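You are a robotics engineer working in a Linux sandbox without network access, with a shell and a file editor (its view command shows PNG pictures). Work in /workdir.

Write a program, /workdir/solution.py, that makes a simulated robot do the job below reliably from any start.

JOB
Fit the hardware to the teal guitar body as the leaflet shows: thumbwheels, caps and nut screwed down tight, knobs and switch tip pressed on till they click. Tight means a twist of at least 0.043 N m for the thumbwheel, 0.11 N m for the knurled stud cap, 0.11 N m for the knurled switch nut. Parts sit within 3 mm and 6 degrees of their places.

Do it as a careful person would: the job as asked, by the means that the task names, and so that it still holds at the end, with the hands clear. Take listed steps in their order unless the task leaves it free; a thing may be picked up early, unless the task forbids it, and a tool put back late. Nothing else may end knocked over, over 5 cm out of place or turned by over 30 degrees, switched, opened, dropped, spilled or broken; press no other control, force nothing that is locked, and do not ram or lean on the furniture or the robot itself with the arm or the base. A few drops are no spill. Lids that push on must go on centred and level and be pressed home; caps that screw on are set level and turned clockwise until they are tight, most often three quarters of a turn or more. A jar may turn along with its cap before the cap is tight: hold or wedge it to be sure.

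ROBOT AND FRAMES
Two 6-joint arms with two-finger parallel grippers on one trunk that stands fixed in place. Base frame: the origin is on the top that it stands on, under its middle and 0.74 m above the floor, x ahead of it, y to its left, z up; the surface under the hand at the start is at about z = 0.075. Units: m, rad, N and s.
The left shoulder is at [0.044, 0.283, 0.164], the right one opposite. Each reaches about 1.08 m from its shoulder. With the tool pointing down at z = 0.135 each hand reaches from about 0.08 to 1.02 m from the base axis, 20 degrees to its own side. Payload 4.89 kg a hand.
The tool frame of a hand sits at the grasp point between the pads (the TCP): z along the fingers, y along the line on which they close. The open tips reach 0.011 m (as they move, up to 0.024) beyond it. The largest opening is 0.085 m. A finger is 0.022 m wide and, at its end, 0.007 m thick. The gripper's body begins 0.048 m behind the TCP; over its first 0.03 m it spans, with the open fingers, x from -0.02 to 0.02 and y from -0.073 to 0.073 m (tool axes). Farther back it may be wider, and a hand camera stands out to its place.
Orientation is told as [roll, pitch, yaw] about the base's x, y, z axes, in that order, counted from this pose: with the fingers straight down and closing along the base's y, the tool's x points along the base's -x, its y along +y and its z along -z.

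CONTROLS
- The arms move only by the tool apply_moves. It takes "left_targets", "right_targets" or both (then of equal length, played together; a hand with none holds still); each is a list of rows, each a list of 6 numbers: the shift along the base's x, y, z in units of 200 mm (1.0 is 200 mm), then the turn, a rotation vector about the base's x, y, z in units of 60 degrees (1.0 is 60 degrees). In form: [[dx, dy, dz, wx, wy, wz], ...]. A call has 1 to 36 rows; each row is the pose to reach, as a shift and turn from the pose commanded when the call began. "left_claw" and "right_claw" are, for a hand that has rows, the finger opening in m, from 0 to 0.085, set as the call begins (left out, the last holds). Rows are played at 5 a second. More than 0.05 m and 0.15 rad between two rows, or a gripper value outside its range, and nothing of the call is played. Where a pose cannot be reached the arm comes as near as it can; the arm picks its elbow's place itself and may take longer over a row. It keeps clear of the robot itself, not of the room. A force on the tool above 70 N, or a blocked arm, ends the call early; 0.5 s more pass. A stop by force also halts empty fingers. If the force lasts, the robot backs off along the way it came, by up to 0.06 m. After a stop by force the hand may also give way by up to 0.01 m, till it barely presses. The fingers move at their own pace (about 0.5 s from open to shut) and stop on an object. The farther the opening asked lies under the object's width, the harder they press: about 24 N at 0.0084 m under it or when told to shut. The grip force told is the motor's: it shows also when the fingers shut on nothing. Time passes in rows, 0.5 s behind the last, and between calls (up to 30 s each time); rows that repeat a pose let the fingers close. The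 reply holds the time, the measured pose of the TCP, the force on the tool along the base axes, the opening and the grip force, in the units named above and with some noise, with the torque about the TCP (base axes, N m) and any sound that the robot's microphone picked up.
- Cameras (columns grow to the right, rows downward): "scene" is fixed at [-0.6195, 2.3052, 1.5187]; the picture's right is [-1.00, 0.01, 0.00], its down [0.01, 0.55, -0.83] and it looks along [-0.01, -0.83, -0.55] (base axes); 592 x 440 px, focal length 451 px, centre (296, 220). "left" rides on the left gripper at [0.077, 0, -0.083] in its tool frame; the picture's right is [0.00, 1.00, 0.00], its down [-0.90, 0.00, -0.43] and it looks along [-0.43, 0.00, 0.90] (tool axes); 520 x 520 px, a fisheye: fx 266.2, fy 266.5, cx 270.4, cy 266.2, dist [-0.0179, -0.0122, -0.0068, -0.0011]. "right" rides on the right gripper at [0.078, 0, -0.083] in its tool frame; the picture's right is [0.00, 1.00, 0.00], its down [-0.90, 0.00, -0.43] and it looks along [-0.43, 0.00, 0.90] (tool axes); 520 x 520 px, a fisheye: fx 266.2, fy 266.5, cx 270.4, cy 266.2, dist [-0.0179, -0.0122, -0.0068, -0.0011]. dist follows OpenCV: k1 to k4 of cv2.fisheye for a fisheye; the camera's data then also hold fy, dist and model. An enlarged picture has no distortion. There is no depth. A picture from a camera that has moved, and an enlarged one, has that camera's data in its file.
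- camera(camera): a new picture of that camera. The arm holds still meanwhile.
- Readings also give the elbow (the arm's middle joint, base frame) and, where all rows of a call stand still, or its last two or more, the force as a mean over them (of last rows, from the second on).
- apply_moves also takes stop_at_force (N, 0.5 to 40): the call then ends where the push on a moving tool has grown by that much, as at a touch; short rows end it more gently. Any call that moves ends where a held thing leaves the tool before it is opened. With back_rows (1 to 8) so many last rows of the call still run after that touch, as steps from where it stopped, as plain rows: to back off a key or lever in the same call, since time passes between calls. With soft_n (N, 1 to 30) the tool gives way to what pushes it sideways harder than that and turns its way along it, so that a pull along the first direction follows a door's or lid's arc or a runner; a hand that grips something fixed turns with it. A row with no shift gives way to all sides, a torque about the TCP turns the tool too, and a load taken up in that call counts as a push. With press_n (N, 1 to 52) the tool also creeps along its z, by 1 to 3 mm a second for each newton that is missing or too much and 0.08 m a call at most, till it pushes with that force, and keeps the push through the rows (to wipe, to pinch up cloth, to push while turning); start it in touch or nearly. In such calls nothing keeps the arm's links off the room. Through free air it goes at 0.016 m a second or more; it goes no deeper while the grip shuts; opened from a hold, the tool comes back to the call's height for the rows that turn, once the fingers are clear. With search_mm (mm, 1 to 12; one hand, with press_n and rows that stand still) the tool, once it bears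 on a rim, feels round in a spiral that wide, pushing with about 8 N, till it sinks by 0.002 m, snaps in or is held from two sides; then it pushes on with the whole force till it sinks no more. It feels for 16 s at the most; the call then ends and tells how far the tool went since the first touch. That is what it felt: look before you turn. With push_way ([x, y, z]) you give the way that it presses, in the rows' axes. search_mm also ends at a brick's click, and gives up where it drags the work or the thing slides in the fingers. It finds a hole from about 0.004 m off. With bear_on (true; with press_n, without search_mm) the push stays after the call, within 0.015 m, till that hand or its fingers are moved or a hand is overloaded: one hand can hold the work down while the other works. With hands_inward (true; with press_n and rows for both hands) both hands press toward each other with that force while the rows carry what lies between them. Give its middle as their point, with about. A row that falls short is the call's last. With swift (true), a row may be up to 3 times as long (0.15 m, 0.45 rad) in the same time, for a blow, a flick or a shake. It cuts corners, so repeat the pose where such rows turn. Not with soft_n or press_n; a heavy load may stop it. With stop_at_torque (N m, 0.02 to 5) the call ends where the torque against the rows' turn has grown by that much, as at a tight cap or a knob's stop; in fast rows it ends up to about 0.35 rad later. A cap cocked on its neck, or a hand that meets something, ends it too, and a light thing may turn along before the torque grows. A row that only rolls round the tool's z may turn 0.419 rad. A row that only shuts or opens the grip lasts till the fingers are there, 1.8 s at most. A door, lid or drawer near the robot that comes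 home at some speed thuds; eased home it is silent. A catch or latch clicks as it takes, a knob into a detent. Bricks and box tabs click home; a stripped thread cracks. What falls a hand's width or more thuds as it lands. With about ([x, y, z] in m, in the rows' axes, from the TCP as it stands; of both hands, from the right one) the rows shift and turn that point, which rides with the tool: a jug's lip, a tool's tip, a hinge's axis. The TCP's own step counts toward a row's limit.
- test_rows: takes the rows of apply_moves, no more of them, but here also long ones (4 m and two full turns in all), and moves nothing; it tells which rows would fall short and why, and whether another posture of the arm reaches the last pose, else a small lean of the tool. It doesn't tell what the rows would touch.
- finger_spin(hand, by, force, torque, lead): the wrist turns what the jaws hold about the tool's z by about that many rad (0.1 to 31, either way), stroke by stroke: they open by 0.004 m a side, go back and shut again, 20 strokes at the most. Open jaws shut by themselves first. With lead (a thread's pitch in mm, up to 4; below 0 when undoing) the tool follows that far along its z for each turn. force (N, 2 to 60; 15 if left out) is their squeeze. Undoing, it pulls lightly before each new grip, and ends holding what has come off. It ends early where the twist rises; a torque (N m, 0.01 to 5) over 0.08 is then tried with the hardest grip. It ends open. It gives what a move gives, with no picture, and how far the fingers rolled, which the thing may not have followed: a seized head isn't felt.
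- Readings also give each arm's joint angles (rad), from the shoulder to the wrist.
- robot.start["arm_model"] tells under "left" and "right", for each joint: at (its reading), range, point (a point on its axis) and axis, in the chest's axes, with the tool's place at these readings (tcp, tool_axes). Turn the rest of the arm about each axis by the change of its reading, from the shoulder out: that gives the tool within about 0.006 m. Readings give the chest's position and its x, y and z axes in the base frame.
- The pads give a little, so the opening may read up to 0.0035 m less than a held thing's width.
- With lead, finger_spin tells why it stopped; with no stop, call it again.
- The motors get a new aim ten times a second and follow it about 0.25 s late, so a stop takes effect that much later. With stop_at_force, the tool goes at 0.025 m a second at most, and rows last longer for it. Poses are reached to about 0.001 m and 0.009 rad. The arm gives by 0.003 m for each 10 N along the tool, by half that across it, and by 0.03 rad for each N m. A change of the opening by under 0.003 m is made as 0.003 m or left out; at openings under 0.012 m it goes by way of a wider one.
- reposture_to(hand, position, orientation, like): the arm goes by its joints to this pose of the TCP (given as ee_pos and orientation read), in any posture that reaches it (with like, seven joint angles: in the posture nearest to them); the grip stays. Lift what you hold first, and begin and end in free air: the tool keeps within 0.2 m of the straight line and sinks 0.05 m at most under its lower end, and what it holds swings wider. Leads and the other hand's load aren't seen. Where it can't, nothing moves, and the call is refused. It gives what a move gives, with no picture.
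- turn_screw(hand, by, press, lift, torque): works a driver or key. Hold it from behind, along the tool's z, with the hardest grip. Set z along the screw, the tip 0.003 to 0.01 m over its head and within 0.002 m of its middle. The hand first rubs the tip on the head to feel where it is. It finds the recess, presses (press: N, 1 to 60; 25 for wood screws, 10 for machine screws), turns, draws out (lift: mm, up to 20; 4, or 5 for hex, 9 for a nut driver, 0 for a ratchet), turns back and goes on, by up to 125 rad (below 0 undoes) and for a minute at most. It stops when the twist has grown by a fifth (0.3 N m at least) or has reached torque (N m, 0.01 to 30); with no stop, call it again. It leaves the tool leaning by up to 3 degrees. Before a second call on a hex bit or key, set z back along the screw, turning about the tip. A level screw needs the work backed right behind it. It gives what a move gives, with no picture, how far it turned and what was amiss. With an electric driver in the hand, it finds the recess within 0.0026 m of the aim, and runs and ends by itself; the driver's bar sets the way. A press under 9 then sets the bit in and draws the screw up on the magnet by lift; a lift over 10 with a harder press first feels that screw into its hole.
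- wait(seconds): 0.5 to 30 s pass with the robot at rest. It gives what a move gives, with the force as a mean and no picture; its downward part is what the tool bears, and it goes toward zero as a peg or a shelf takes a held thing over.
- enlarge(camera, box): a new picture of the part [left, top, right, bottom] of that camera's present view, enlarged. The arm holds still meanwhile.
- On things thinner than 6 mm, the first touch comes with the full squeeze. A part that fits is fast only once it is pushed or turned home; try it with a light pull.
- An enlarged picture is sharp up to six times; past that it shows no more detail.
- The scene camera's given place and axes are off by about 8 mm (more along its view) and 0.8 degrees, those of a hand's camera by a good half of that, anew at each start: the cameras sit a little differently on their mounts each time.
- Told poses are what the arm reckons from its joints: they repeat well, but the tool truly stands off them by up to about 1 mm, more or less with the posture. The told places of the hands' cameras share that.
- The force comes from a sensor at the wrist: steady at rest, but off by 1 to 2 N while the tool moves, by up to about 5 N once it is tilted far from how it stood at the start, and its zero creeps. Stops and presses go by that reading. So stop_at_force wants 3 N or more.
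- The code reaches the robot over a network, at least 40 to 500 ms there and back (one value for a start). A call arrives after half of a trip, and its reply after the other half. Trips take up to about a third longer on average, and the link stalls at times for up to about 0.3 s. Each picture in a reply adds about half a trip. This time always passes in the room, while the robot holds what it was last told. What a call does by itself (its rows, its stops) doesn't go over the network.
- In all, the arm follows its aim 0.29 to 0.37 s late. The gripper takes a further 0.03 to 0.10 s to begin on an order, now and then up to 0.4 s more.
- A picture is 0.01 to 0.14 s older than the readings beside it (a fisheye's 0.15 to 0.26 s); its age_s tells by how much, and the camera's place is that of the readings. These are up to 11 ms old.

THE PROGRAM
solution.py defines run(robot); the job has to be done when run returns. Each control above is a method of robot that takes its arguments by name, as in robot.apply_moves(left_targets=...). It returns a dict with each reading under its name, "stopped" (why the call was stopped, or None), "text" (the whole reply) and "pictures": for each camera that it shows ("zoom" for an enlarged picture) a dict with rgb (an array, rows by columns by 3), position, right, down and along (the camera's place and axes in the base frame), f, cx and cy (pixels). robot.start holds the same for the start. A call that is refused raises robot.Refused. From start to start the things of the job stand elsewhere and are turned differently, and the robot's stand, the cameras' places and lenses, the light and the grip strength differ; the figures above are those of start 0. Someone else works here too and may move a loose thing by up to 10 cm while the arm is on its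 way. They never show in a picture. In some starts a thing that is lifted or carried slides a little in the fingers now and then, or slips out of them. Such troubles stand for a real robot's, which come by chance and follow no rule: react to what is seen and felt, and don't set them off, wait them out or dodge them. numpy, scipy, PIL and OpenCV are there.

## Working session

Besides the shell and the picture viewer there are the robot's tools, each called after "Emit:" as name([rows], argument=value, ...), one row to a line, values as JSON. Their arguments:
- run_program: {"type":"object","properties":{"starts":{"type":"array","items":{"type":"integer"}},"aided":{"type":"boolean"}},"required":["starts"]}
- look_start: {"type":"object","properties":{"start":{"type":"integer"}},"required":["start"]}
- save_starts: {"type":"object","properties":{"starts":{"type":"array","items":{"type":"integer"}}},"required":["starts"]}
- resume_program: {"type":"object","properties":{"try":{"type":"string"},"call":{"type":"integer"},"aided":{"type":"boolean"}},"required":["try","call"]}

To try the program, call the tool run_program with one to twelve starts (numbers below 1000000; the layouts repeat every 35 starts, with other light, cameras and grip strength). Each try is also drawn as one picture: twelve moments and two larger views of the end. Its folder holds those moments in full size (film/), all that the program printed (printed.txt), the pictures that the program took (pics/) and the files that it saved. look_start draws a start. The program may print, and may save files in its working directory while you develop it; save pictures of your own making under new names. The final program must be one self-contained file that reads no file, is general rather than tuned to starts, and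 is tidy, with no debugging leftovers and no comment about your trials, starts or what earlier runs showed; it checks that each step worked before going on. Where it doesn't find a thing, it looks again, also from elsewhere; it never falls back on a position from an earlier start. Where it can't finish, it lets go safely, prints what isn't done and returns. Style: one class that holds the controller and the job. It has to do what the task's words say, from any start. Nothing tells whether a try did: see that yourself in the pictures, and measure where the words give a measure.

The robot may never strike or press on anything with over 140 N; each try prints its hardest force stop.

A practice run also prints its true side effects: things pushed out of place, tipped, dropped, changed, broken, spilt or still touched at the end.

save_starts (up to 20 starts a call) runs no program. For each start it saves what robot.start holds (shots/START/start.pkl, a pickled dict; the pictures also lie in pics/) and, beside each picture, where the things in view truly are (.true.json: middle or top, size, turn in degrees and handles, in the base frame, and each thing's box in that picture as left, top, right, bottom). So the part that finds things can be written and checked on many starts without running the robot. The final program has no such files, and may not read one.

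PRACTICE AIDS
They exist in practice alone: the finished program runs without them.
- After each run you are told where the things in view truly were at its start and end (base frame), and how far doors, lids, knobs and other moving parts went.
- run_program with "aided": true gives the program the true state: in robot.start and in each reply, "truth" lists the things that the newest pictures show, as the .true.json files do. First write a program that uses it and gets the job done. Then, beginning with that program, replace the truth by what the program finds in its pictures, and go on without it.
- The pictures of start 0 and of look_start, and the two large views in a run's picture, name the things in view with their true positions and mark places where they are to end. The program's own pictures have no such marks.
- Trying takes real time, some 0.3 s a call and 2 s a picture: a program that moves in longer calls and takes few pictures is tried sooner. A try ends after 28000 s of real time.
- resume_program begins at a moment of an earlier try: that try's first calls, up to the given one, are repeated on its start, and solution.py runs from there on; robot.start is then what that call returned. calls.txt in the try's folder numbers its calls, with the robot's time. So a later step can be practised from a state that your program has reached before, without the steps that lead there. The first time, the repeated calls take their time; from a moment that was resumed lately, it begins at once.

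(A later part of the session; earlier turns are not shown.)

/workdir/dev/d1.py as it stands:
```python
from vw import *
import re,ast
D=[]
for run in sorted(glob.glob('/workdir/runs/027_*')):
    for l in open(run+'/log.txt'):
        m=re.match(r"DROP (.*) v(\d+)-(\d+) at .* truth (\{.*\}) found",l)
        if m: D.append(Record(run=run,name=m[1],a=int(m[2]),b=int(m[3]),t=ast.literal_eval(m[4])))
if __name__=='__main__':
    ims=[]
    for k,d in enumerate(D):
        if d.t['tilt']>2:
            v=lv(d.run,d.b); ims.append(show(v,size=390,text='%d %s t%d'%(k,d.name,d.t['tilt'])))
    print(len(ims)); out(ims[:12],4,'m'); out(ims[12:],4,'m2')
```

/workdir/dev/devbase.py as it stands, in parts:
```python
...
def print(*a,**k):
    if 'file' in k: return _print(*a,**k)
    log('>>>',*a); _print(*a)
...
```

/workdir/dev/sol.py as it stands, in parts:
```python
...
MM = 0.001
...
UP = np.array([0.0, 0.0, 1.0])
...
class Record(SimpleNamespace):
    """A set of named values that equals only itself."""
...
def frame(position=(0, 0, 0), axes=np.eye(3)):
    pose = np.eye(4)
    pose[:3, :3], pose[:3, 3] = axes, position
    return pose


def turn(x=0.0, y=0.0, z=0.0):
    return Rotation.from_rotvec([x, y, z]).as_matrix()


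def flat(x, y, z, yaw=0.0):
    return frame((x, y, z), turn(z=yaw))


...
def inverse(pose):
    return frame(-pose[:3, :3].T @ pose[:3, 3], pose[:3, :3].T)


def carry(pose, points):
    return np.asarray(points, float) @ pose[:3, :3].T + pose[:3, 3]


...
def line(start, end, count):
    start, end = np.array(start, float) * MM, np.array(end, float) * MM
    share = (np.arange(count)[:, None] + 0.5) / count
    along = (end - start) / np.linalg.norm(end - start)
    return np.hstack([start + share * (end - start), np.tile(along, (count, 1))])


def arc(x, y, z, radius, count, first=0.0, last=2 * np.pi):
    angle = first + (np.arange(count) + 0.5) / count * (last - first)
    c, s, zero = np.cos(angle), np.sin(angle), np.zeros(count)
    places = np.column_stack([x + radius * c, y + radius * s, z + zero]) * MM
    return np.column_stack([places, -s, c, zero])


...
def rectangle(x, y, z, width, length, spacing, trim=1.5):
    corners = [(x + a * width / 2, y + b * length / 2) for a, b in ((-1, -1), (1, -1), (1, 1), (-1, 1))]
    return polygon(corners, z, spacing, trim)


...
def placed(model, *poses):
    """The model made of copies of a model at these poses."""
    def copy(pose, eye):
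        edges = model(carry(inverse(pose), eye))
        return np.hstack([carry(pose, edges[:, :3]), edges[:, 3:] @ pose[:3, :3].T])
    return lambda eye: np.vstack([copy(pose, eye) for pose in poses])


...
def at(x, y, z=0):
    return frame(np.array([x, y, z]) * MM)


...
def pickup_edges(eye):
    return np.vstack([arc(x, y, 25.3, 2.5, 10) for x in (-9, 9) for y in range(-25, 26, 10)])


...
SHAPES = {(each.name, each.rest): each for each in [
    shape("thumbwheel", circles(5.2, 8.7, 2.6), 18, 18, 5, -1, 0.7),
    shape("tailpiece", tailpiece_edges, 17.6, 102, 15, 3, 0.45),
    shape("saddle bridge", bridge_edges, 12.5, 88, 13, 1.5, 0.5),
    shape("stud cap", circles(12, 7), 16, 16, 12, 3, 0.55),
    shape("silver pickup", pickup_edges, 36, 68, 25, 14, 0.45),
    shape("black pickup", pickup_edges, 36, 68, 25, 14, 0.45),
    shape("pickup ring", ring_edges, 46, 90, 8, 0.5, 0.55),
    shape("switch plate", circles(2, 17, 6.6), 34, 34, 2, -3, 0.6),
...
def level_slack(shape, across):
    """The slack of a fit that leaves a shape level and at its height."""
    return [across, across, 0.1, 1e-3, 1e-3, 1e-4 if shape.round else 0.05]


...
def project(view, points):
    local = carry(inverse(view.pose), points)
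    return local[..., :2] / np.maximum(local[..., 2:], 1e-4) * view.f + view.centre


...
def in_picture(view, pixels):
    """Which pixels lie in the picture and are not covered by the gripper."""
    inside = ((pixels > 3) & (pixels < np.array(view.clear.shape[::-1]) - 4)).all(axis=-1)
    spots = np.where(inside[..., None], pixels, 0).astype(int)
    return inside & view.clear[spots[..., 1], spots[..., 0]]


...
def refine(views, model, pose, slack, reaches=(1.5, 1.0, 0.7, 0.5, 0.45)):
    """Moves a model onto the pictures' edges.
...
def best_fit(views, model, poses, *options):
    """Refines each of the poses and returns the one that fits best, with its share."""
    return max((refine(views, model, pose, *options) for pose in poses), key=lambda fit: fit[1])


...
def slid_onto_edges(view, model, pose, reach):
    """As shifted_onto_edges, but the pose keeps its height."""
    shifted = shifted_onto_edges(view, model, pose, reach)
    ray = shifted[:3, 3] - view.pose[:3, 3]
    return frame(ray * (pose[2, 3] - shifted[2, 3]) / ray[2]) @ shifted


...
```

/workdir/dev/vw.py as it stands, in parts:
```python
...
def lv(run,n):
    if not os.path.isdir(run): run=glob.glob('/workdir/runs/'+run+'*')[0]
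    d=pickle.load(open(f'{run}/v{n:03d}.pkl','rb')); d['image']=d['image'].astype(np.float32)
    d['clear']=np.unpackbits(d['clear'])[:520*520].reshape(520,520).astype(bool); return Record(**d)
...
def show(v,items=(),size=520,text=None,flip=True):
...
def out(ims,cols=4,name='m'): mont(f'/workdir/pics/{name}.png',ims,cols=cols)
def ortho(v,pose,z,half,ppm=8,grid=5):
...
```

View /workdir/pics/m.png

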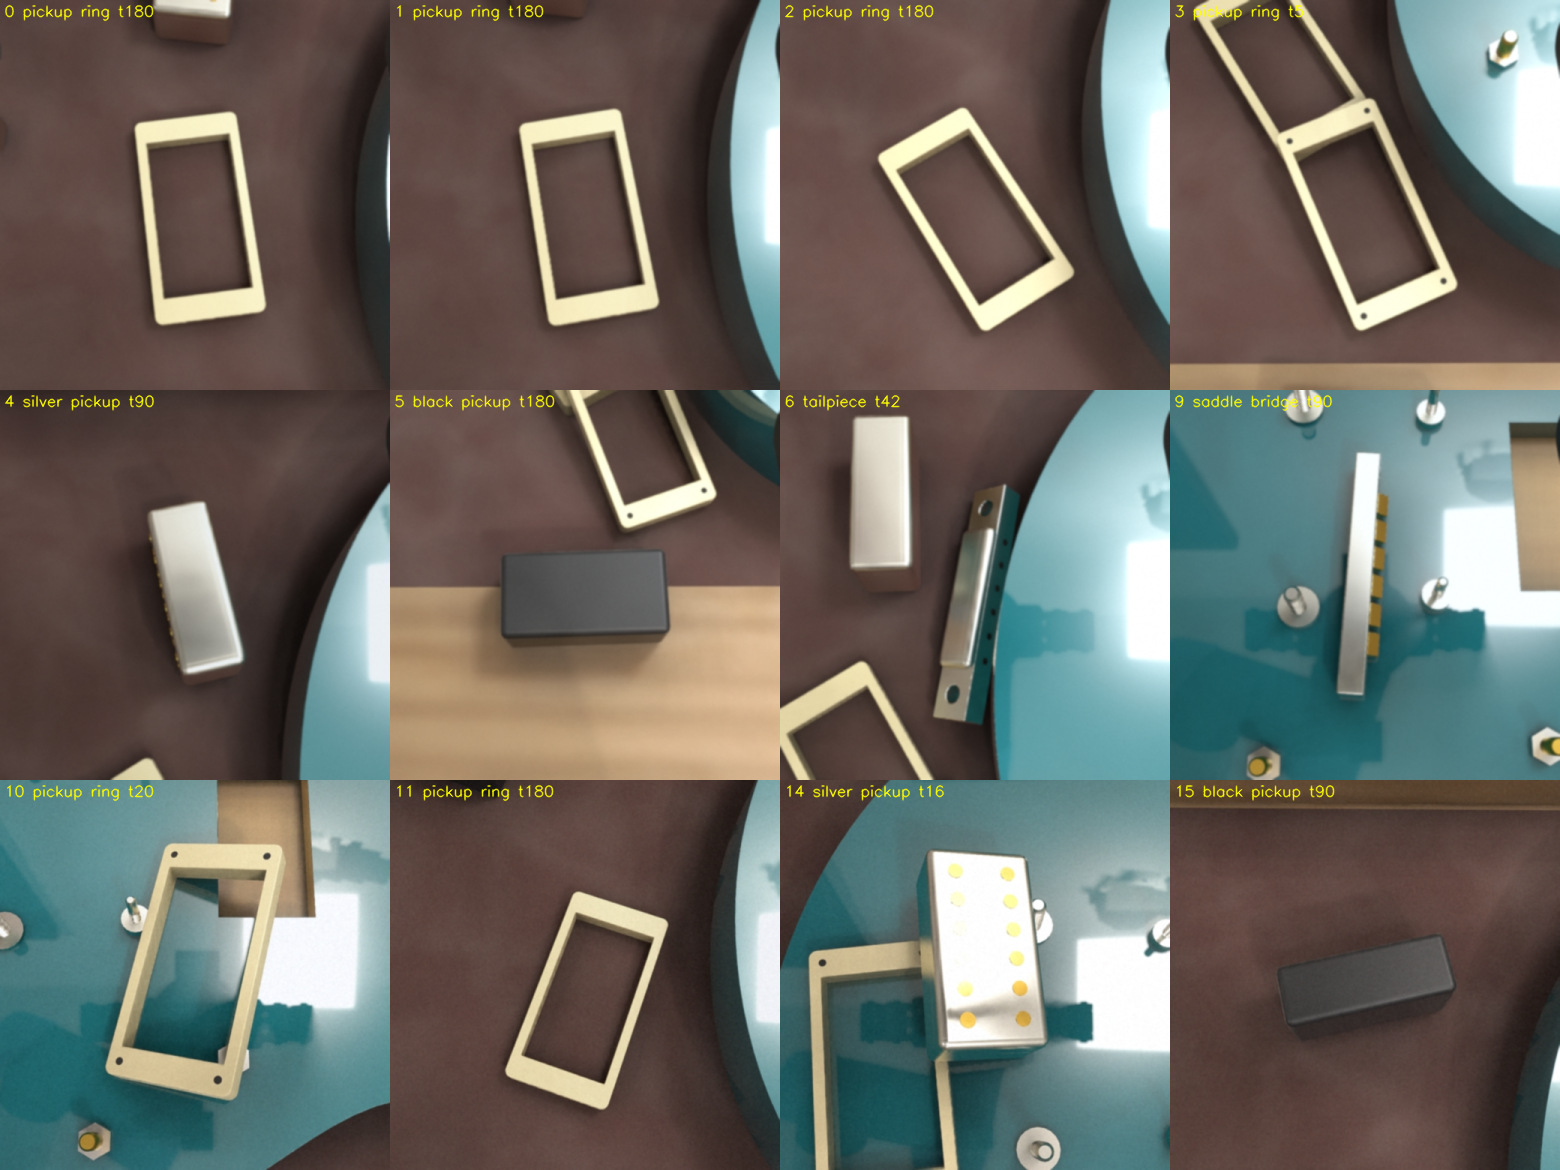

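View /workdir/pics/m2.png

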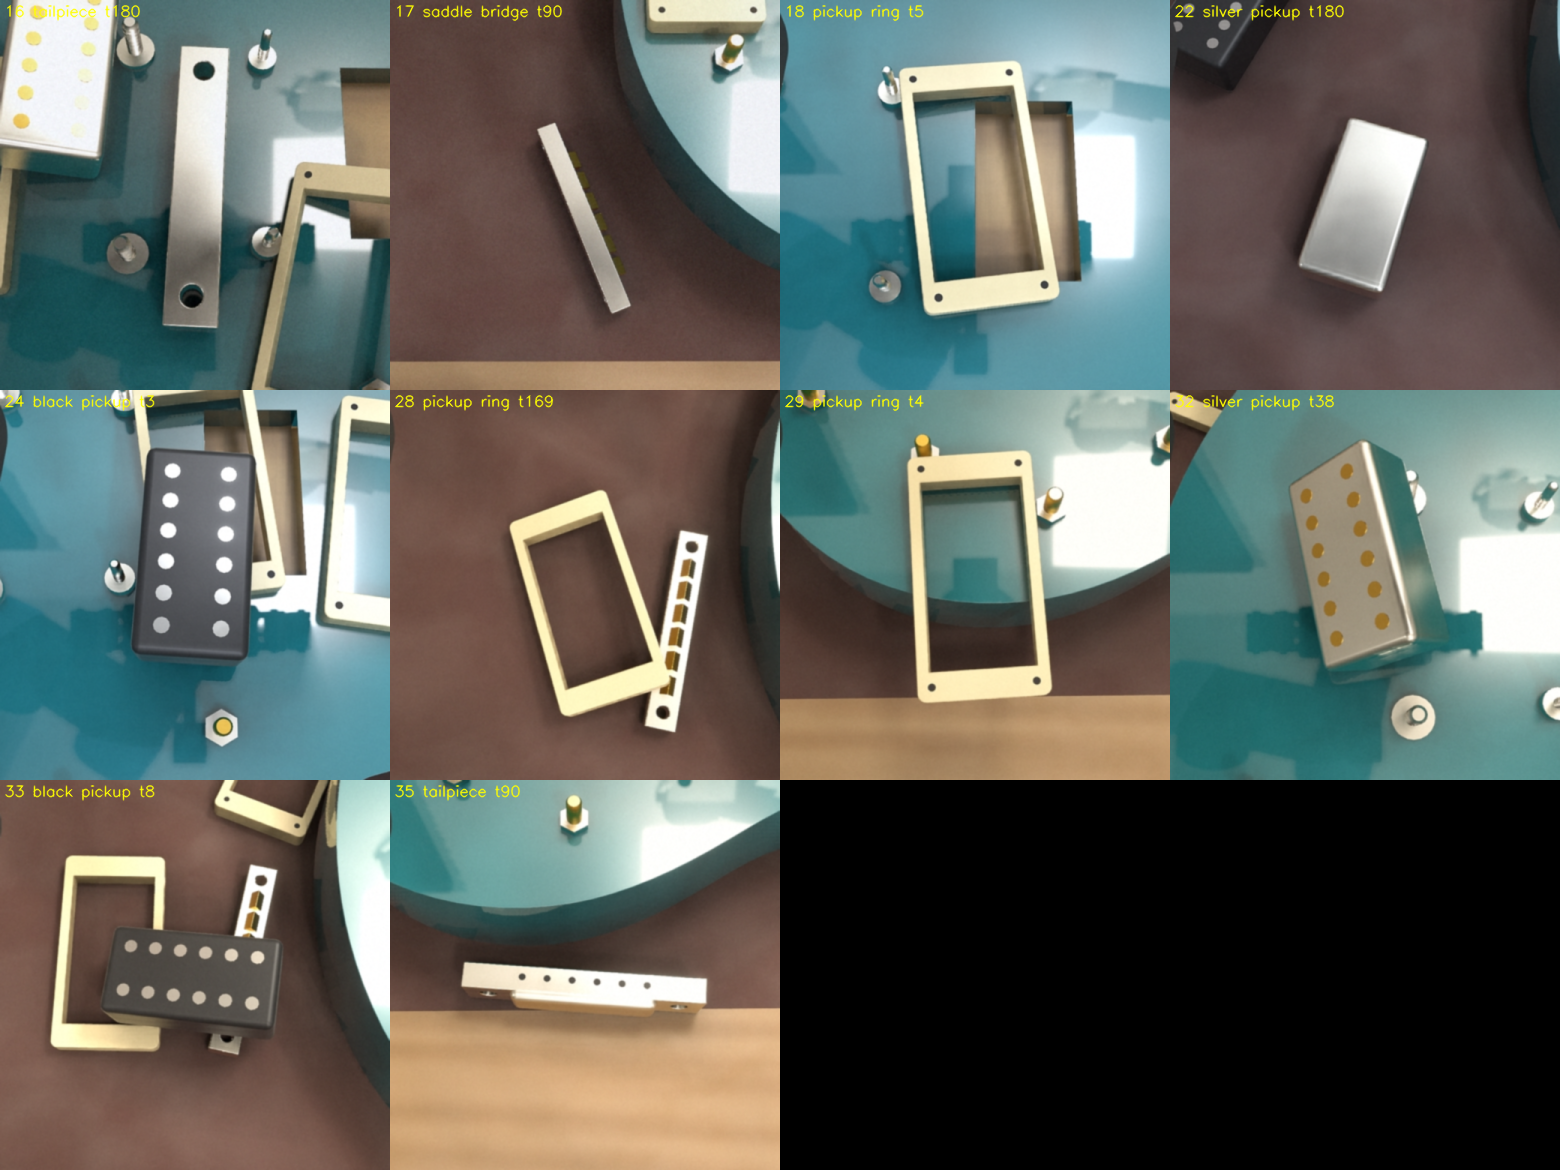

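```bash
cd /workdir; for f in $(ls -d runs/01[4-9]* runs/02[0-6]*); do [ -f $f/log.txt ] && grep -n -B7 "LOST" $f/log.txt | grep -E "LOST|shut|go (left|right)" | sed "s|^|$(basename $f) |" | cut -c1-150; done
```

```text
017_start2 140-  go right [ 339.  -211.1   22.3] y-0.31 t1.05 gap 22 room 8.3 tests 1 cpu 2.7 
017_start2 143-     shut goal [ 339.1 -211.2   22.3] c447 t887 [ 339.  -211.4   21.8] [-0.009, 1.054, -0.318] F [0.7, -1.7, -2.0] Tz -0.09 gap 8.4 g31
017_start2 146:    LOST c450 t890 [ 388.3 -227.3   71. ] [-0.011, 1.054, -0.318] F [0.3, -2.0, -2.9] Tz -0.15 gap 0.0 g26 | stopped in row 5 (right ha
018_start1 228-  go left [160.8  74.7  23.5] y-0.03 t0.00 gap 58 room 30.0 tests 2 cpu 1.0 
018_start1 231-     shut goal [161.   75.5  23.5] c486 t1661 [161.9  74.9  24.2] [0.002, 0.003, -0.021] F [0.1, -0.5, 0.4] Tz 0.02 gap 46.0 g41 | 
018_start1 234:    LOST c491 t1666 [291.8  71.5 115.6] [-0.002, 0.007, -0.012] F [0.6, -0.1, 0.8] Tz 0.01 gap 0.0 g31 | heard: thud stopped in row 5 (
019_start5 256-  go left [232.2 282.4  25.8] y0.17 t0.30 gap 58 room 30.0 tests 2 cpu 0.4 
019_start5 259-     shut goal [231.7 283.3  25.8] c514 t1567 [230.9 282.3  25.6] [0.014, 0.295, 0.185] F [1.2, 0.6, -0.1] Tz 0.02 gap 46.0 g44 | head 
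019_start5 262:    LOST c517 t1571 [248.4 285.7  88.4] [0.016, 0.295, 0.185] F [0.7, 1.1, -0.9] Tz 0.02 gap 17.2 g4 | head pan, tilt: [-0.009, 1.148] 
019_start5 290-  go left [350.  343.9  23.5] y0.21 t0.00 gap 58 room 30.0 tests 1 cpu 0.4 
019_start5 293-     shut goal [349.5 343.3  23.5] c583 t1682 [349.1 342.5  24.2] [0.017, 0.002, 0.201] F [1.1, 0.3, -0.8] Tz 0.0 gap 46.0 g45 | head p
019_start5 296:    LOST c588 t1690 [488.2 -79.9 115.2] [0.016, 0.002, 0.009] F [0.8, 0.5, -0.7] Tz 0.0 gap 0.0 g17 | head pan, tilt: [-0.009, 1.148] s
024_start10 115-  go left [405.  420.8  27.2] y0.72 t0.00 gap 30 room 30.0 tests 1 cpu 0.9 
024_start10 118-     shut goal [404.7 420.6  27.2] c269 t860 [404.4 421.   27.2] [0.002, 0.003, 0.705] F [0.0, 0.3, 0.2] Tz 0.02 gap 18.1 g24 | 
024_start10 120:    LOST c271 t863 [404.2 421.   43.3] [0.002, 0.002, 0.705] F [0.4, 0.6, -0.6] Tz 0.01 gap 0.0 g19 | stopped in row 7 (left hand): th
026_start17 241-  go left [216.6 172.4  22. ] y-0.52 t0.00 gap 58 room 30.0 tests 1 cpu 0.6 
026_start17 244-     shut goal [216.5 172.9  22. ] c482 t1426 [216.7 173.3  21.7] [-0.003, 0.0, -0.497] F [0.1, 0.2, 0.1] Tz 0.0 gap 46.1 g44 | 
026_start17 247:    LOST c487 t1432 [305.4 131.8 103.3] [0.0, 0.003, -0.305] F [-0.2, 0.5, -0.1] Tz -0.01 gap 0.0 g33 | stopped in row 4 (left hand): 
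026_start18 233-     shut goal [204.9 195.5  36.8] c511 t1704 [205.7 195.2  36.8] [0.0, 0.003, -0.717] F [0.7, -1.3, -0.2] Tz -0.01 gap 35.9 g43 | 
026_start18 236-  go left [449.8  65.2  66.8] y-0.00 t0.00 gap 43 room 4.8 tests 1 cpu 0.1 
026_start18 239:    LOST c521 t1723 [481.6 344.9  87.6] [-0.003, 0.003, 0.33] F [1.0, -0.7, -0.8] Tz 0.01 gap 0.0 g22 | stopped in row 4 (left hand): 
026_start18 260-  go left [590.8 407.7  32.1] y0.28 t-0.15 gap 80 room 5.7 tests 1 cpu 0.4 
026_start18 263-     shut goal [589.9 407.1  32.1] c569 t1826 [590.  407.2  32.2] [-0.002, -0.147, 0.304] F [0.6, -0.7, -0.6] Tz 0.02 gap 68.1 g43 | 
026_start18 265:    LOST c571 t1829 [589.9 407.4  50.3] [0.0, -0.147, 0.304] F [-0.4, -0.9, 3.9] Tz 0.01 gap 14.1 g2 | stopped in row 6 (left hand): t
026_start18 274-  go left [594.3 395.8  33.1] y0.28 t-0.30 gap 80 room 5.0 tests 2 cpu 0.4 
026_start18 277-     shut goal [594.8 396.6  33.1] c635 t1961 [594.3 397.2  31.2] [0.004, -0.297, 0.283] F [0.2, -0.7, -0.9] Tz 0.01 gap 68.1 g42 | 
026_start18 280:    LOST c640 t1969 [549.7 292.4 102. ] [0.0, -0.297, -0.114] F [0.2, 0.1, -0.5] Tz -0.02 gap 0.0 g34 | stopped in row 5 (left hand): 
```

```bash
cd /workdir/dev; cat > d2.py <<'E'
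from d1 import *
ims=[]
for k,z,rz in ((9,12.5,0),(17,12.5,0),(35,17.6,0),(16,15,0),(4,36,0),(5,25,0),(22,25,0),(34,15,0)):
    d=D[k]; v=lv(d.run,d.b); c=d.t['centre']; P=flat(c[0],c[1],d.t['foot_top_z'][0],np.radians(d.t['yaw']))
    print(k,d.name,d.t)
    ims.append(ortho(v,P,z,55,ppm=4.6,grid=10))
out(ims,3)
E
python d2.py
```

```text
9 saddle bridge {'name': 'saddle bridge', 'centre': [0.42, 0.142, 0.049], 'size': [0.013, 0.088, 0.013], 'yaw': 86.0, 'tilt': 90, 'foot_top_z': [0.042, 0.055]}
17 saddle bridge {'name': 'saddle bridge', 'centre': [0.327, 0.278, 0.007], 'size': [0.013, 0.088, 0.013], 'yaw': -58.0, 'tilt': 90, 'foot_top_z': [0.0, 0.013]}
35 tailpiece {'name': 'tailpiece', 'centre': [0.271, 0.124, 0.009], 'size': [0.018, 0.102, 0.015], 'yaw': -5.0, 'tilt': 90, 'foot_top_z': [0.0, 0.018]}
16 tailpiece {'name': 'tailpiece', 'centre': [0.433, 0.141, 0.05], 'size': [0.018, 0.102, 0.015], 'yaw': -93.0, 'tilt': 180, 'foot_top_z': [0.042, 0.057]}
4 silver pickup {'name': 'silver pickup', 'centre': [0.515, 0.3, 0.018], 'size': [0.036, 0.068, 0.025], 'yaw': -72.0, 'tilt': 90, 'foot_top_z': [0.0, 0.036]}
5 black pickup {'name': 'black pickup', 'centre': [0.256, 0.302, 0.013], 'size': [0.036, 0.068, 0.025], 'yaw': 2.0, 'tilt': 180, 'foot_top_z': [0.0, 0.025]}
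22 silver pickup {'name': 'silver pickup', 'centre': [0.329, 0.292, 0.013], 'size': [0.036, 0.068, 0.025], 'yaw': 73.0, 'tilt': 180, 'foot_top_z': [0.0, 0.025]}
34 tailpiece {'name': 'tailpiece', 'centre': [0.206, 0.127, 0.008], 'size': [0.018, 0.102, 0.015], 'yaw': -69.0, 'tilt': 0, 'foot_top_z': [0.0, 0.015]}
```

View /workdir/pics/m.png

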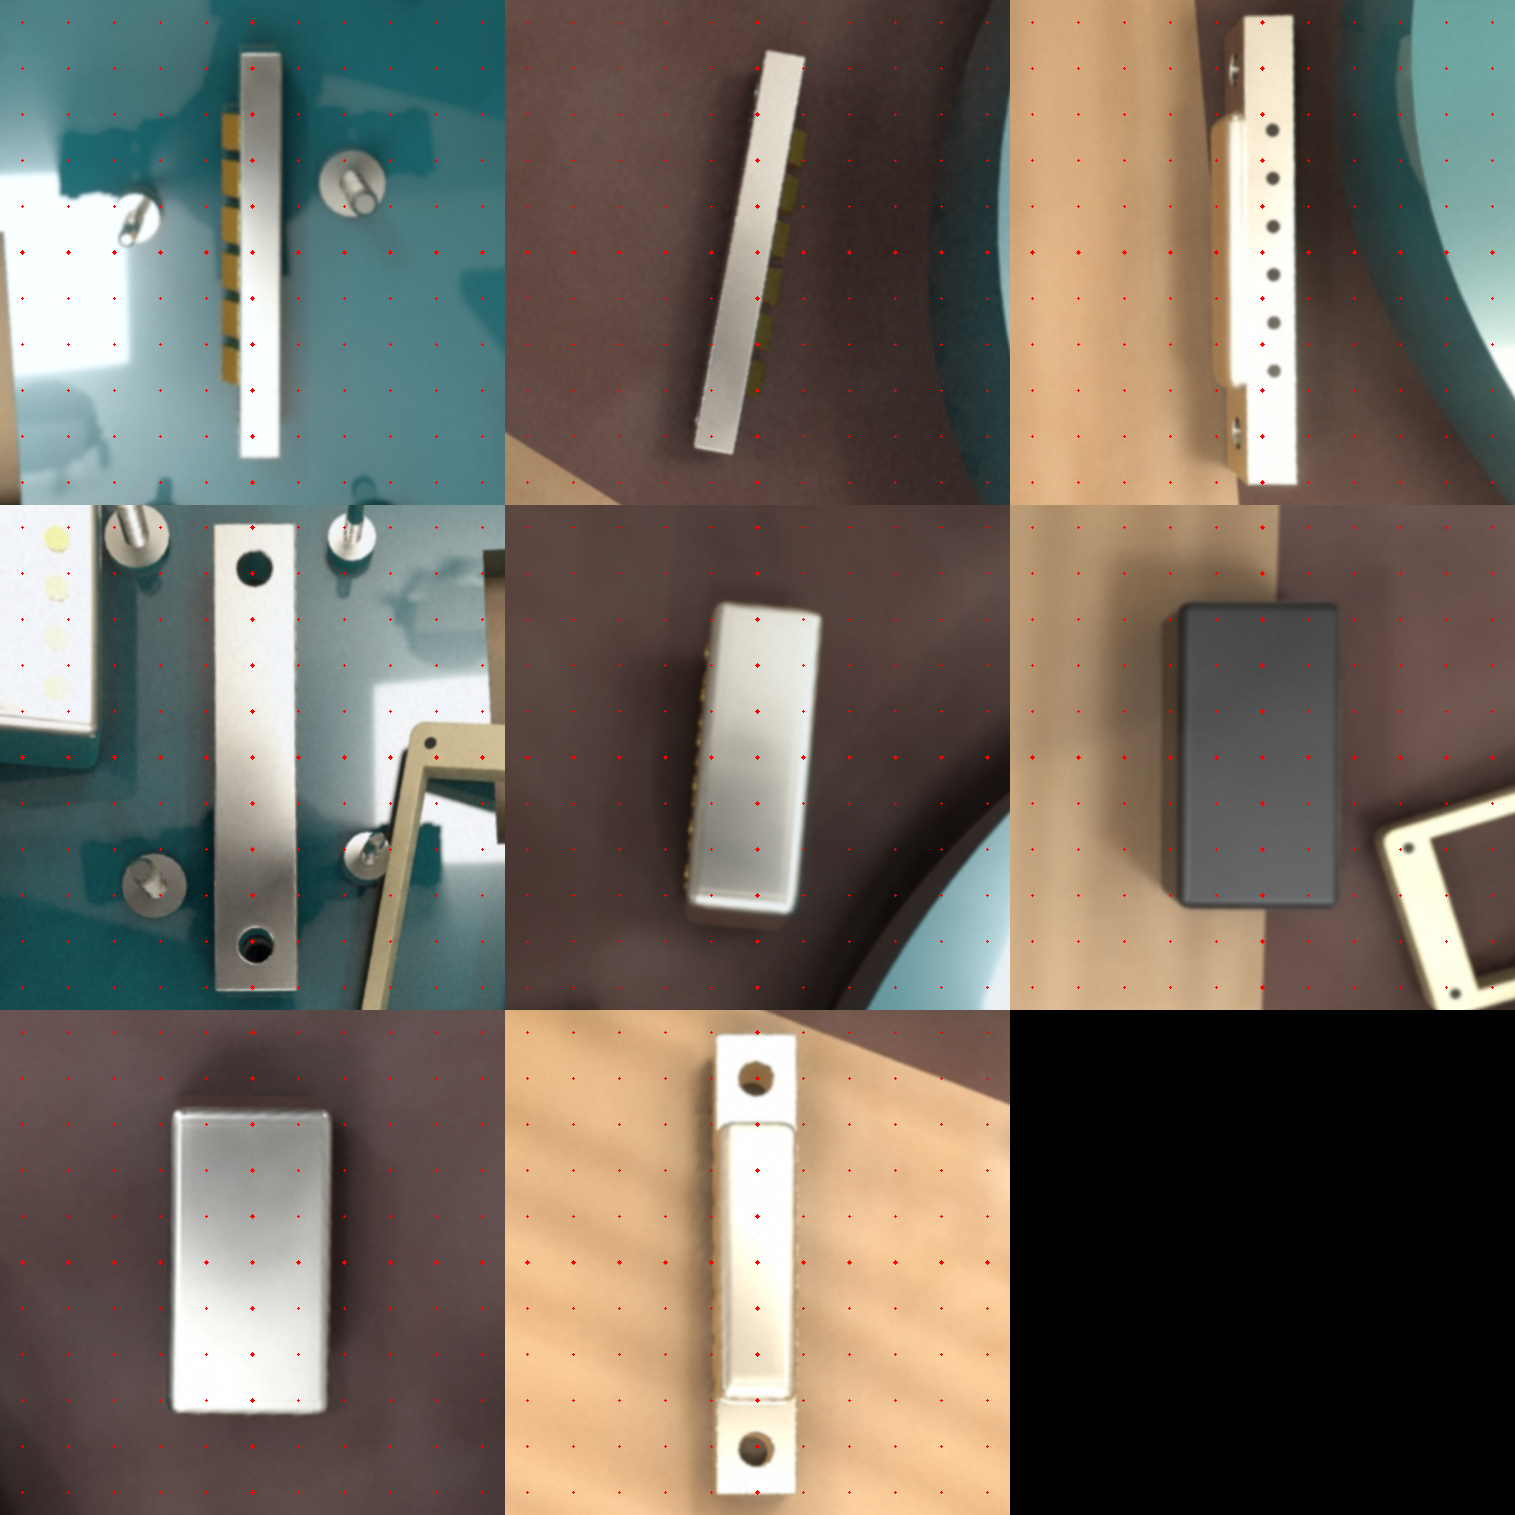

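```bash
cd /workdir; cp -r src src_before_fallen; cat dev/ed.py; cat dev/t1.py | head -30; nproc; cd dev; cat > f1.py <<'E'
from d1 import *
import time
def solid(width, length, height, *marks):
    corners = [(a * width / 2, b * length / 2) for a in (-1, 1) for b in (-1, 1)]
    edges = np.vstack([*marks, *(rectangle(0, 0, z, width, length, 2.5) for z in (0, height)),
                       *(line((*corner, 1), (*corner, height - 1), int(height / 2.5)) for corner in corners)])
    core = np.array([(0.3 - width / 2, 0.3 - length / 2, 0.3), (width / 2 - 0.3, length / 2 - 0.3, height - 0.3)]) * MM
    def model(eye):
        shares = (core[:, None] - edges[:, :3]) / (eye - edges[:, :3] + 1e-9)
        enter, leave = shares.min(axis=0).max(axis=1), shares.max(axis=0).min(axis=1)
        return edges[(enter > leave) | (leave < 0)]
    return model
PICK=solid(35.3,67.3,24.6,pickup_edges(UP))
SOL={'silver pickup':PICK,'black pickup':PICK,
 'pickup ring':solid(46,90,8,*(rectangle(0,0,z,37.6,69.6,3.5) for z in (0,8)),*(arc(x,y,8,1.3,10) for x in (-18,18) for y in (-40,40))),
 'saddle bridge':solid(12.5,88,8.3,*(arc(0,y,z,2.7,14) for y in (-37,37) for z in (0,8.3)),*(line((-3,y+d,12.5),(3,y+d,12.5),3) for y in np.arange(-25.5,26,10.2) for d in (-3.7,3.7)),line((0,-29,12.5),(0,29,12.5),20)),
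 'tailpiece':solid(17.6,102,10.2,*(arc(0,y,z,3.8,16) for y in (-41,41) for z in (0,10.2)),rectangle(0,0,14.3,15.5,59,2.5))}
def rests(name):
    s=SHAPES[name,'upright']; w,l,h=s.width/MM,s.length/MM,s.height/MM; R={}
    for rest,ax in (('upright',turn()),('flipped',turn(x=np.pi)),('aside',turn(y=np.pi/2)),('lying',turn(x=-np.pi/2))):
        size=abs(ax)@(w,l,h); att=frame((UP*size[2]/2-ax@UP*h/2)*MM,ax)
        R[rest]=Record(name=name,rest=rest,edges=placed(SOL[name],att),width=size[0]*MM,length=size[1]*MM,height=size[2]*MM,round=False,att=att)
    return R
def evidence(v,sh,pose,q):
    e=sh.edges(carry(inverse(pose),v.pose[:3,3])); return (q-.5)*in_picture(v,project(v,carry(pose,e[:,:3]))).sum()
def fit(v,sh,pose,free):
    mid=frame(UP*sh.height/2); P=[]
    tips=[(a,b) for a in (-.25,0,.25) for b in (-.45,0,.45)] if free else [(0,0)]
    for flip in ((0,np.pi) if sh.rest in('aside','lying') else (0,)):
      for yaw in ((-.1,0,.1) if free else np.arange(-.2,.21,.05)):
        for a,b in tips:
            lift=(abs(a)*sh.length+abs(b)*sh.width)/2*.7
            p=pose@flat(0,0,lift,yaw+flip)@mid@frame(axes=turn(a,b))@inverse(mid)
            P.append(slid_onto_edges(v,sh.edges,p,12*MM))
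    pose,q=best_fit([v],sh.edges,P,(3,3,5,.15,.25,.08) if free else level_slack(sh,2),(2.5,2,1.5,1,.7,.7) if free else (1.5,1,.7,.7))
    return pose,q,evidence(v,sh,pose,q)
def work(k):
    d=D[k]; v=lv(d.run,d.b); c=d.t['centre']; g=.042 if c[2]>.042 else 0; rng=np.random.default_rng(k)
    P=flat(c[0]+rng.normal()*.003,c[1]+rng.normal()*.003,g,np.radians(d.t['yaw'])); t0=time.time(); R=[]
    for free in (0,1):
        for sh in rests(d.name).values():
            if sh.rest!='lying': R.append((sh.rest,free,*fit(v,sh,P,free)))
    s='%2d %-13s t%3d z%4.0f | '%(k,d.name,d.t['tilt'],c[2]*1000)+' '.join('%s%s %.2f/%3.0f'%(r[0][0],'*' if r[1] else '',r[3],r[4]) for r in R)
    b=max(R,key=lambda r:r[4]*(.9 if r[1] else 1)); sh=rests(d.name)[b[0]]; pp=b[2]@sh.att
    s+=' -> %s%s tilt %.0f dc %s %.0fs'%(b[0],'*'*b[1],np.degrees(np.arccos(pp[2,2])),np.round((carry(b[2],UP*sh.height/2)-c)*1000),time.time()-t0)
    return s,show(v,[(b[2],sh.edges)],size=390,text='%d %s'%(k,b[0]+'*'*b[1]))
if __name__=='__main__':
    from multiprocessing import Pool
    cv2.setNumThreads(1)
    R=Pool(4).map(work,range(len(D)))
    for s,_ in R: print(s)
    out([R[k][1] for k in (4,5,6,9,10,14,15,16,17,22,32,35)],4)
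E
OMP_NUM_THREADS=1 python f1.py
```

```text
def sub(f,a,b):
    f='/workdir/'+f; t=open(f).read(); assert t.count(a)==1,(f,t.count(a),a); open(f,'w').write(t.replace(a,b))
def span(f,a,b,new):
    f='/workdir/'+f; t=open(f).read(); i=t.index(a); j=t.index(b,i+1) if b else len(t); open(f,'w').write(t[:i]+new+t[j:])
G,P,V,C,F,J=['src/'+n for n in ('10_geometry.py','20_parts.py','30_vision.py','50_control.py','60_find.py','70_job.py')]
from vw import *
import time
class R: pass
def mk():
    s=pickle.load(open('/workdir/shots/0/start.pkl','rb')); r=R(); r.start=s; return GuitarFitter(r)
if __name__=='__main__':
  for s in (1,2,3,4,5,6,7,8,9,11,14,16):
    run=f'/workdir/runs/012_start{s}'; V=views(run)[6:]; T=pickle.load(open(run+'/all.pkl','rb'))
    g=mk(); t0=time.time(); ok=g.find_body(V)
    if not ok: print(s,'no body'); continue
    g.shelf=shelf_front(V,g.outline().real.max()-.01); g.kit=kit_corner(V,g.shelf,g.outline().imag.min()-.02); g.take_stock(V,False)
    o=[]
    for t in g.loose:
        m=[u for u in T if abs(complex(*u['centre'][:2])-spot(t.pose))<.005 and all(w in u['name'] for w in t.shape.name.split())]
        o.append('%s%s%.2f'%(''.join(w[0] for w in t.shape.name.split()),'' if m else '!',t.score))
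    print(s,(g.body[:2,3]*1000).round(),'shelf %.3f'%(g.shelf-g.body[0,3]),'kit',(g.kit-g.body[:2,3]).round(3) if g.kit is not None else None,len(g.loose),' '.join(o),'%.0fs'%(time.time()-t0))
def snap(run,k):
    d=pickle.load(open(glob.glob('/workdir/runs/'+run)[0]+'/snap_%02d.pkl'%k,'rb')); g=mk()
    for a in ('mount','aim','body','shelf','kit','board','working'): setattr(g,a,d[a])
    g.loose=[Record(shape=SHAPES[a],pose=p,score=s) for a,p,s in d['loose']]
    for s,(a,b) in zip(g.steps,d['steps']): s.on,s.done=a,b
    return g
2
 0 pickup ring   t180 z   4 | u 0.80/ 72 f 0.96/ 92 a 0.21/-78 u* 0.80/ 72 f* 0.96/ 92 a* 0.51/  1 -> flipped tilt 180 dc [-0. -1.  0.] 11s
 1 pickup ring   t180 z   4 | u 0.80/ 71 f 0.96/ 90 a 0.19/-84 u* 0.80/ 72 f* 0.96/ 92 a* 0.56/ 18 -> flipped tilt 180 dc [ 0. -0.  0.] 11s
 2 pickup ring   t180 z   4 | u 0.84/ 92 f 0.98/112 a 0.30/-46 u* 0.84/ 92 f* 0.98/112 a* 0.55/ 13 -> flipped tilt 180 dc [-0.  1.  0.] 11s
 3 pickup ring   t  5 z   8 | u 0.67/ 45 f 0.70/ 48 a 0.37/-30 u* 0.96/118 f* 0.95/ 98 a* 0.51/  2 -> upright* tilt 5 dc [-0.  0.  1.] 11s
 4 silver pickup t 90 z  18 | u 0.27/-56 f 0.51/  1 a 0.61/ 20 u* 0.37/-34 f* 0.59/ 11 a* 0.83/ 57 -> aside* tilt 86 dc [ 5.  0. -6.] 10s
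 5 black pickup  t180 z  13 | u 0.30/-50 f 0.53/  3 a 0.43/ -8 u* 0.44/-16 f* 0.91/ 53 a* 0.69/ 51 -> flipped* tilt 176 dc [ 1.  1. -7.] 10s
 6 tailpiece     t 42 z  12 | u 0.54/ 10 f 0.61/ 21 a 0.64/ 34 u* 0.70/ 49 f* 0.70/ 42 a* 0.70/ 51 -> aside* tilt 88 dc [ 1.  3. -1.] 10s
 7 saddle bridge t  0 z  49 | u 0.96/ 94 f 0.86/ 54 a 0.49/ -3 u* 0.96/ 95 f* 0.98/ 72 a* 0.86/ 82 -> upright tilt 0 dc [ 0.  0. -0.] 11s
 8 saddle bridge t  0 z  49 | u 0.93/ 88 f 0.85/ 52 a 0.48/ -4 u* 0.96/ 93 f* 0.97/ 71 a* 0.88/ 86 -> upright tilt 0 dc [ 0.  0. -0.] 11s
 9 saddle bridge t 90 z  49 | u 0.42/-17 f 0.58/ 13 a 0.89/ 88 u* 0.59/ 19 f* 0.74/ 37 a* 0.95/105 -> aside* tilt 91 dc [ 2. -1.  5.] 11s
10 pickup ring   t 20 z  54 | u 0.52/  4 f 0.57/ 14 a 0.45/-10 u* 0.96/126 f* 0.95/106 a* 0.66/ 40 -> upright* tilt 20 dc [-0. -1. -1.] 12s
11 pickup ring   t180 z   4 | u 0.84/ 92 f 0.97/111 a 0.31/-44 u* 0.84/ 94 f* 0.97/109 a* 0.56/ 13 -> flipped tilt 180 dc [-0. -1. -0.] 11s
12 pickup ring   t  0 z   4 | u 0.97/130 f 0.97/109 a 0.39/-23 u* 0.97/130 f* 0.97/111 a* 0.59/ 25 -> upright tilt 0 dc [-1. -0. -0.] 11s
13 pickup ring   t  0 z  46 | u 0.95/106 f 0.94/ 86 a 0.35/-37 u* 0.95/106 f* 0.94/ 87 a* 0.51/  3 -> upright tilt 0 dc [-1. -0. -0.] 11s
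14 silver pickup t 16 z  59 | u 0.53/  8 f 0.56/  7 a 0.60/ 21 u* 0.81/ 85 f* 0.69/ 28 a* 0.68/ 30 -> upright* tilt 15 dc [ 0. -1. -2.] 11s
15 black pickup  t 90 z  18 | u 0.22/-69 f 0.29/-32 a 0.34/-21 u* 0.25/-67 f* 0.31/-29 a* 0.39/-16 -> aside* tilt 93 dc [-6. -1. -5.] 10s
16 tailpiece     t180 z  50 | u 0.64/ 35 f 0.92/ 79 a 0.50/ -0 u* 0.81/ 77 f* 0.99/ 93 a* 0.65/ 38 -> flipped* tilt 176 dc [ 1. -0. -2.] 11s
17 saddle bridge t 90 z   7 | u 0.43/-15 f 0.44/-10 a 0.73/ 49 u* 0.52/  3 f* 0.56/ 10 a* 0.75/ 58 -> aside* tilt 84 dc [ 0. -0. 10.] 10s
18 pickup ring   t  5 z  48 | u 0.84/ 81 f 0.86/ 71 a 0.47/ -8 u* 0.97/130 f* 0.97/109 a* 0.59/ 20 -> upright* tilt 5 dc [0. 0. 0.] 12s
19 pickup ring   t  0 z  46 | u 0.97/112 f 0.96/ 92 a 0.38/-33 u* 0.97/111 f* 0.97/ 92 a* 0.56/ 13 -> upright tilt 0 dc [ 1. -0.  0.] 12s
20 pickup ring   t  0 z  46 | u 0.97/112 f 0.97/ 92 a 0.24/-61 u* 0.97/111 f* 0.97/ 92 a* 0.57/ 16 -> upright tilt 0 dc [-0. -0.  0.] 12s
21 silver pickup t  0 z  55 | u 0.88/ 89 f 0.76/ 30 a 0.63/ 18 u* 0.84/ 80 f* 0.96/ 53 a* 0.74/ 40 -> upright tilt 0 dc [ 0.  0. -0.] 11s
22 silver pickup t180 z  13 | u 0.33/-47 f 0.65/ 22 a 0.58/ 22 u* 0.49/ -2 f* 0.87/ 55 a* 0.65/ 41 -> flipped* tilt 180 dc [  4.  -0. -12.] 11s
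23 black pickup  t  1 z  54 | u 0.84/ 81 f 0.78/ 32 a 0.66/ 28 u* 0.81/ 74 f* 0.84/ 39 a* 0.77/ 47 -> upright tilt 0 dc [0. 0. 1.] 11s
24 black pickup  t  3 z  63 | u 0.50/  1 f 0.69/ 22 a 0.71/ 36 u* 0.85/ 82 f* 0.90/ 46 a* 0.86/ 62 -> upright* tilt 7 dc [ 2.  0. -1.] 11s
25 tailpiece     t  0 z   8 | u 0.69/ 45 f 0.69/ 39 a 0.47/ -7 u* 0.83/ 80 f* 0.85/ 64 a* 0.67/ 41 -> upright* tilt 16 dc [ 1.  1. -1.] 11s
26 saddle bridge t  0 z  49 | u 0.87/ 79 f 0.79/ 47 a 0.71/ 53 u* 0.88/ 82 f* 0.97/ 76 a* 0.80/ 70 -> upright tilt 0 dc [-0.  0. -0.] 10s
27 pickup ring   t  0 z  46 | u 0.96/109 f 0.96/ 90 a 0.44/-12 u* 0.96/109 f* 0.96/ 90 a* 0.67/ 39 -> upright tilt 0 dc [-0.  0.  0.] 11s
28 pickup ring   t169 z  11 | u 0.50/ -0 f 0.59/ 21 a 0.43/-20 u* 0.83/ 89 f* 0.96/108 a* 0.53/  8 -> flipped* tilt 169 dc [ 1. -0.  0.] 11s
29 pickup ring   t  4 z  46 | u 0.68/ 43 f 0.70/ 39 a 0.27/-59 u* 0.97/112 f* 0.96/ 91 a* 0.51/  3 -> upright* tilt 4 dc [ 1. -1.  1.] 10s
30 pickup ring   t  0 z   4 | u 0.97/128 f 0.96/108 a 0.33/-38 u* 0.97/130 f* 0.97/109 a* 0.47/ -7 -> upright tilt 0 dc [ 1. -0.  0.] 11s
31 silver pickup t  0 z  13 | u 0.80/ 72 f 0.80/ 36 a 0.60/ 23 u* 0.82/ 86 f* 0.83/ 50 a* 0.70/ 36 -> upright* tilt 2 dc [ 0.  1. -0.] 11s
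32 silver pickup t 38 z  62 | u 0.33/-41 f 0.51/  1 a 0.61/ 22 u* 0.75/ 67 f* 0.79/ 44 a* 0.78/ 48 -> upright* tilt 36 dc [ 0.  0. -1.] 10s
33 black pickup  t  8 z  23 | u 0.56/ 15 f 0.65/ 19 a 0.48/ -5 u* 0.85/ 95 f* 0.91/ 61 a* 0.75/ 68 -> upright* tilt 8 dc [0. 0. 0.] 10s
34 tailpiece     t  0 z   8 | u 0.73/ 59 f 0.68/ 33 a 0.49/ -4 u* 0.78/ 69 f* 0.80/ 57 a* 0.57/ 18 -> upright* tilt 4 dc [ 1. -0. -1.] 11s
35 tailpiece     t 90 z   9 | u 0.41/-22 f 0.43/-15 a 0.63/ 30 u* 0.59/ 22 f* 0.77/ 49 a* 0.80/ 75 -> aside* tilt 107 dc [2. 0. 1.] 8s
```

```bash
cd /workdir/dev; cat > f2.py <<'E'
from f1 import *
import f1
def best(k,rest,model):
    d=D[k]; v=lv(d.run,d.b); c=d.t['centre']; g=.042 if c[2]>.042 else 0
    f1.SOL[d.name]=model; sh=rests(d.name)[rest]; P=flat(c[0],c[1],g,np.radians(d.t['yaw']))
    if (k,rest) not in C:
        S=[slid_onto_edges(v,sh.edges,P@flat(0,0,0,y+f),6*MM) for y in np.arange(-.4,.41,.04) for f in (0,np.pi)]
        C[k,rest]=best_fit([v],sh.edges,S,level_slack(sh,2),(2,1.5,1.2,1))[0]
    p,q=refine([v],sh.edges,C[k,rest],level_slack(sh,2),(1.5,1,.7,.7)); return q,evidence(v,sh,p,q),show(v,[(p,sh.edges)],size=520)
C={}
def psolid(i):
    return placed(solid(36-2*i,68-2*i,25-2*i,pickup_edges(UP)-[0,0,i*MM,0,0,0]),at(0,0,i))
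for i in (.8,.3,.5,.8,1.,1.2,1.5):
    R=[best(k,r,psolid(i)) for k,r in ((4,'aside'),(5,'flipped'),(15,'aside'),(22,'flipped'),(21,'upright'),(23,'upright'),(31,'upright'))]
    print(i,' '.join('%.2f'%r[0] for r in R))
    if i==.8: ims=[r[2] for r in R[:5]]
for w,l,z in ((15.5,59,14.3),(14,59,14.3),(14,59,15),(16.5,59,14),(15.5,60,14),(12,58,15),(13,60,14)):
    m=solid(17.6,102,10.2,*(arc(0,y,z,3.8,16) for y in (-41,41) for z in (0,10.2)),rectangle(0,0,z,w,l,2.5))
    R=[best(k,r,m) for k,r in ((25,'upright'),(34,'upright'),(35,'aside'),(16,'flipped'))]
    print(w,l,z,' '.join('%.2f'%r[0] for r in R))
    if (w,l)==(15.5,59): ims+=[r[2] for r in R]
out(ims,3)
E
OMP_NUM_THREADS=1 python f2.py
```

```text
0.8 0.79 0.55 0.65 0.74 0.86 0.77 0.76
0.3 0.64 0.52 0.48 0.61 0.83 0.81 0.73
0.5 0.74 0.63 0.54 0.65 0.92 0.89 0.83
0.8 0.79 0.55 0.65 0.74 0.86 0.77 0.76
1.0 0.71 0.90 0.68 0.64 0.79 0.67 0.76
1.2 0.52 0.70 0.54 0.76 0.75 0.70 0.71
1.5 0.39 0.51 0.73 0.52 0.77 0.86 0.62
15.5 59 14.3 0.69 0.75 0.60 0.92
14 59 14.3 0.68 0.64 0.58 0.92
14 59 15 0.63 0.67 0.53 0.92
16.5 59 14 0.75 0.78 0.69 0.92
15.5 60 14 0.68 0.77 0.72 0.92
12 58 15 0.73 0.67 0.60 0.92
13 60 14 0.72 0.67 0.52 0.92
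```

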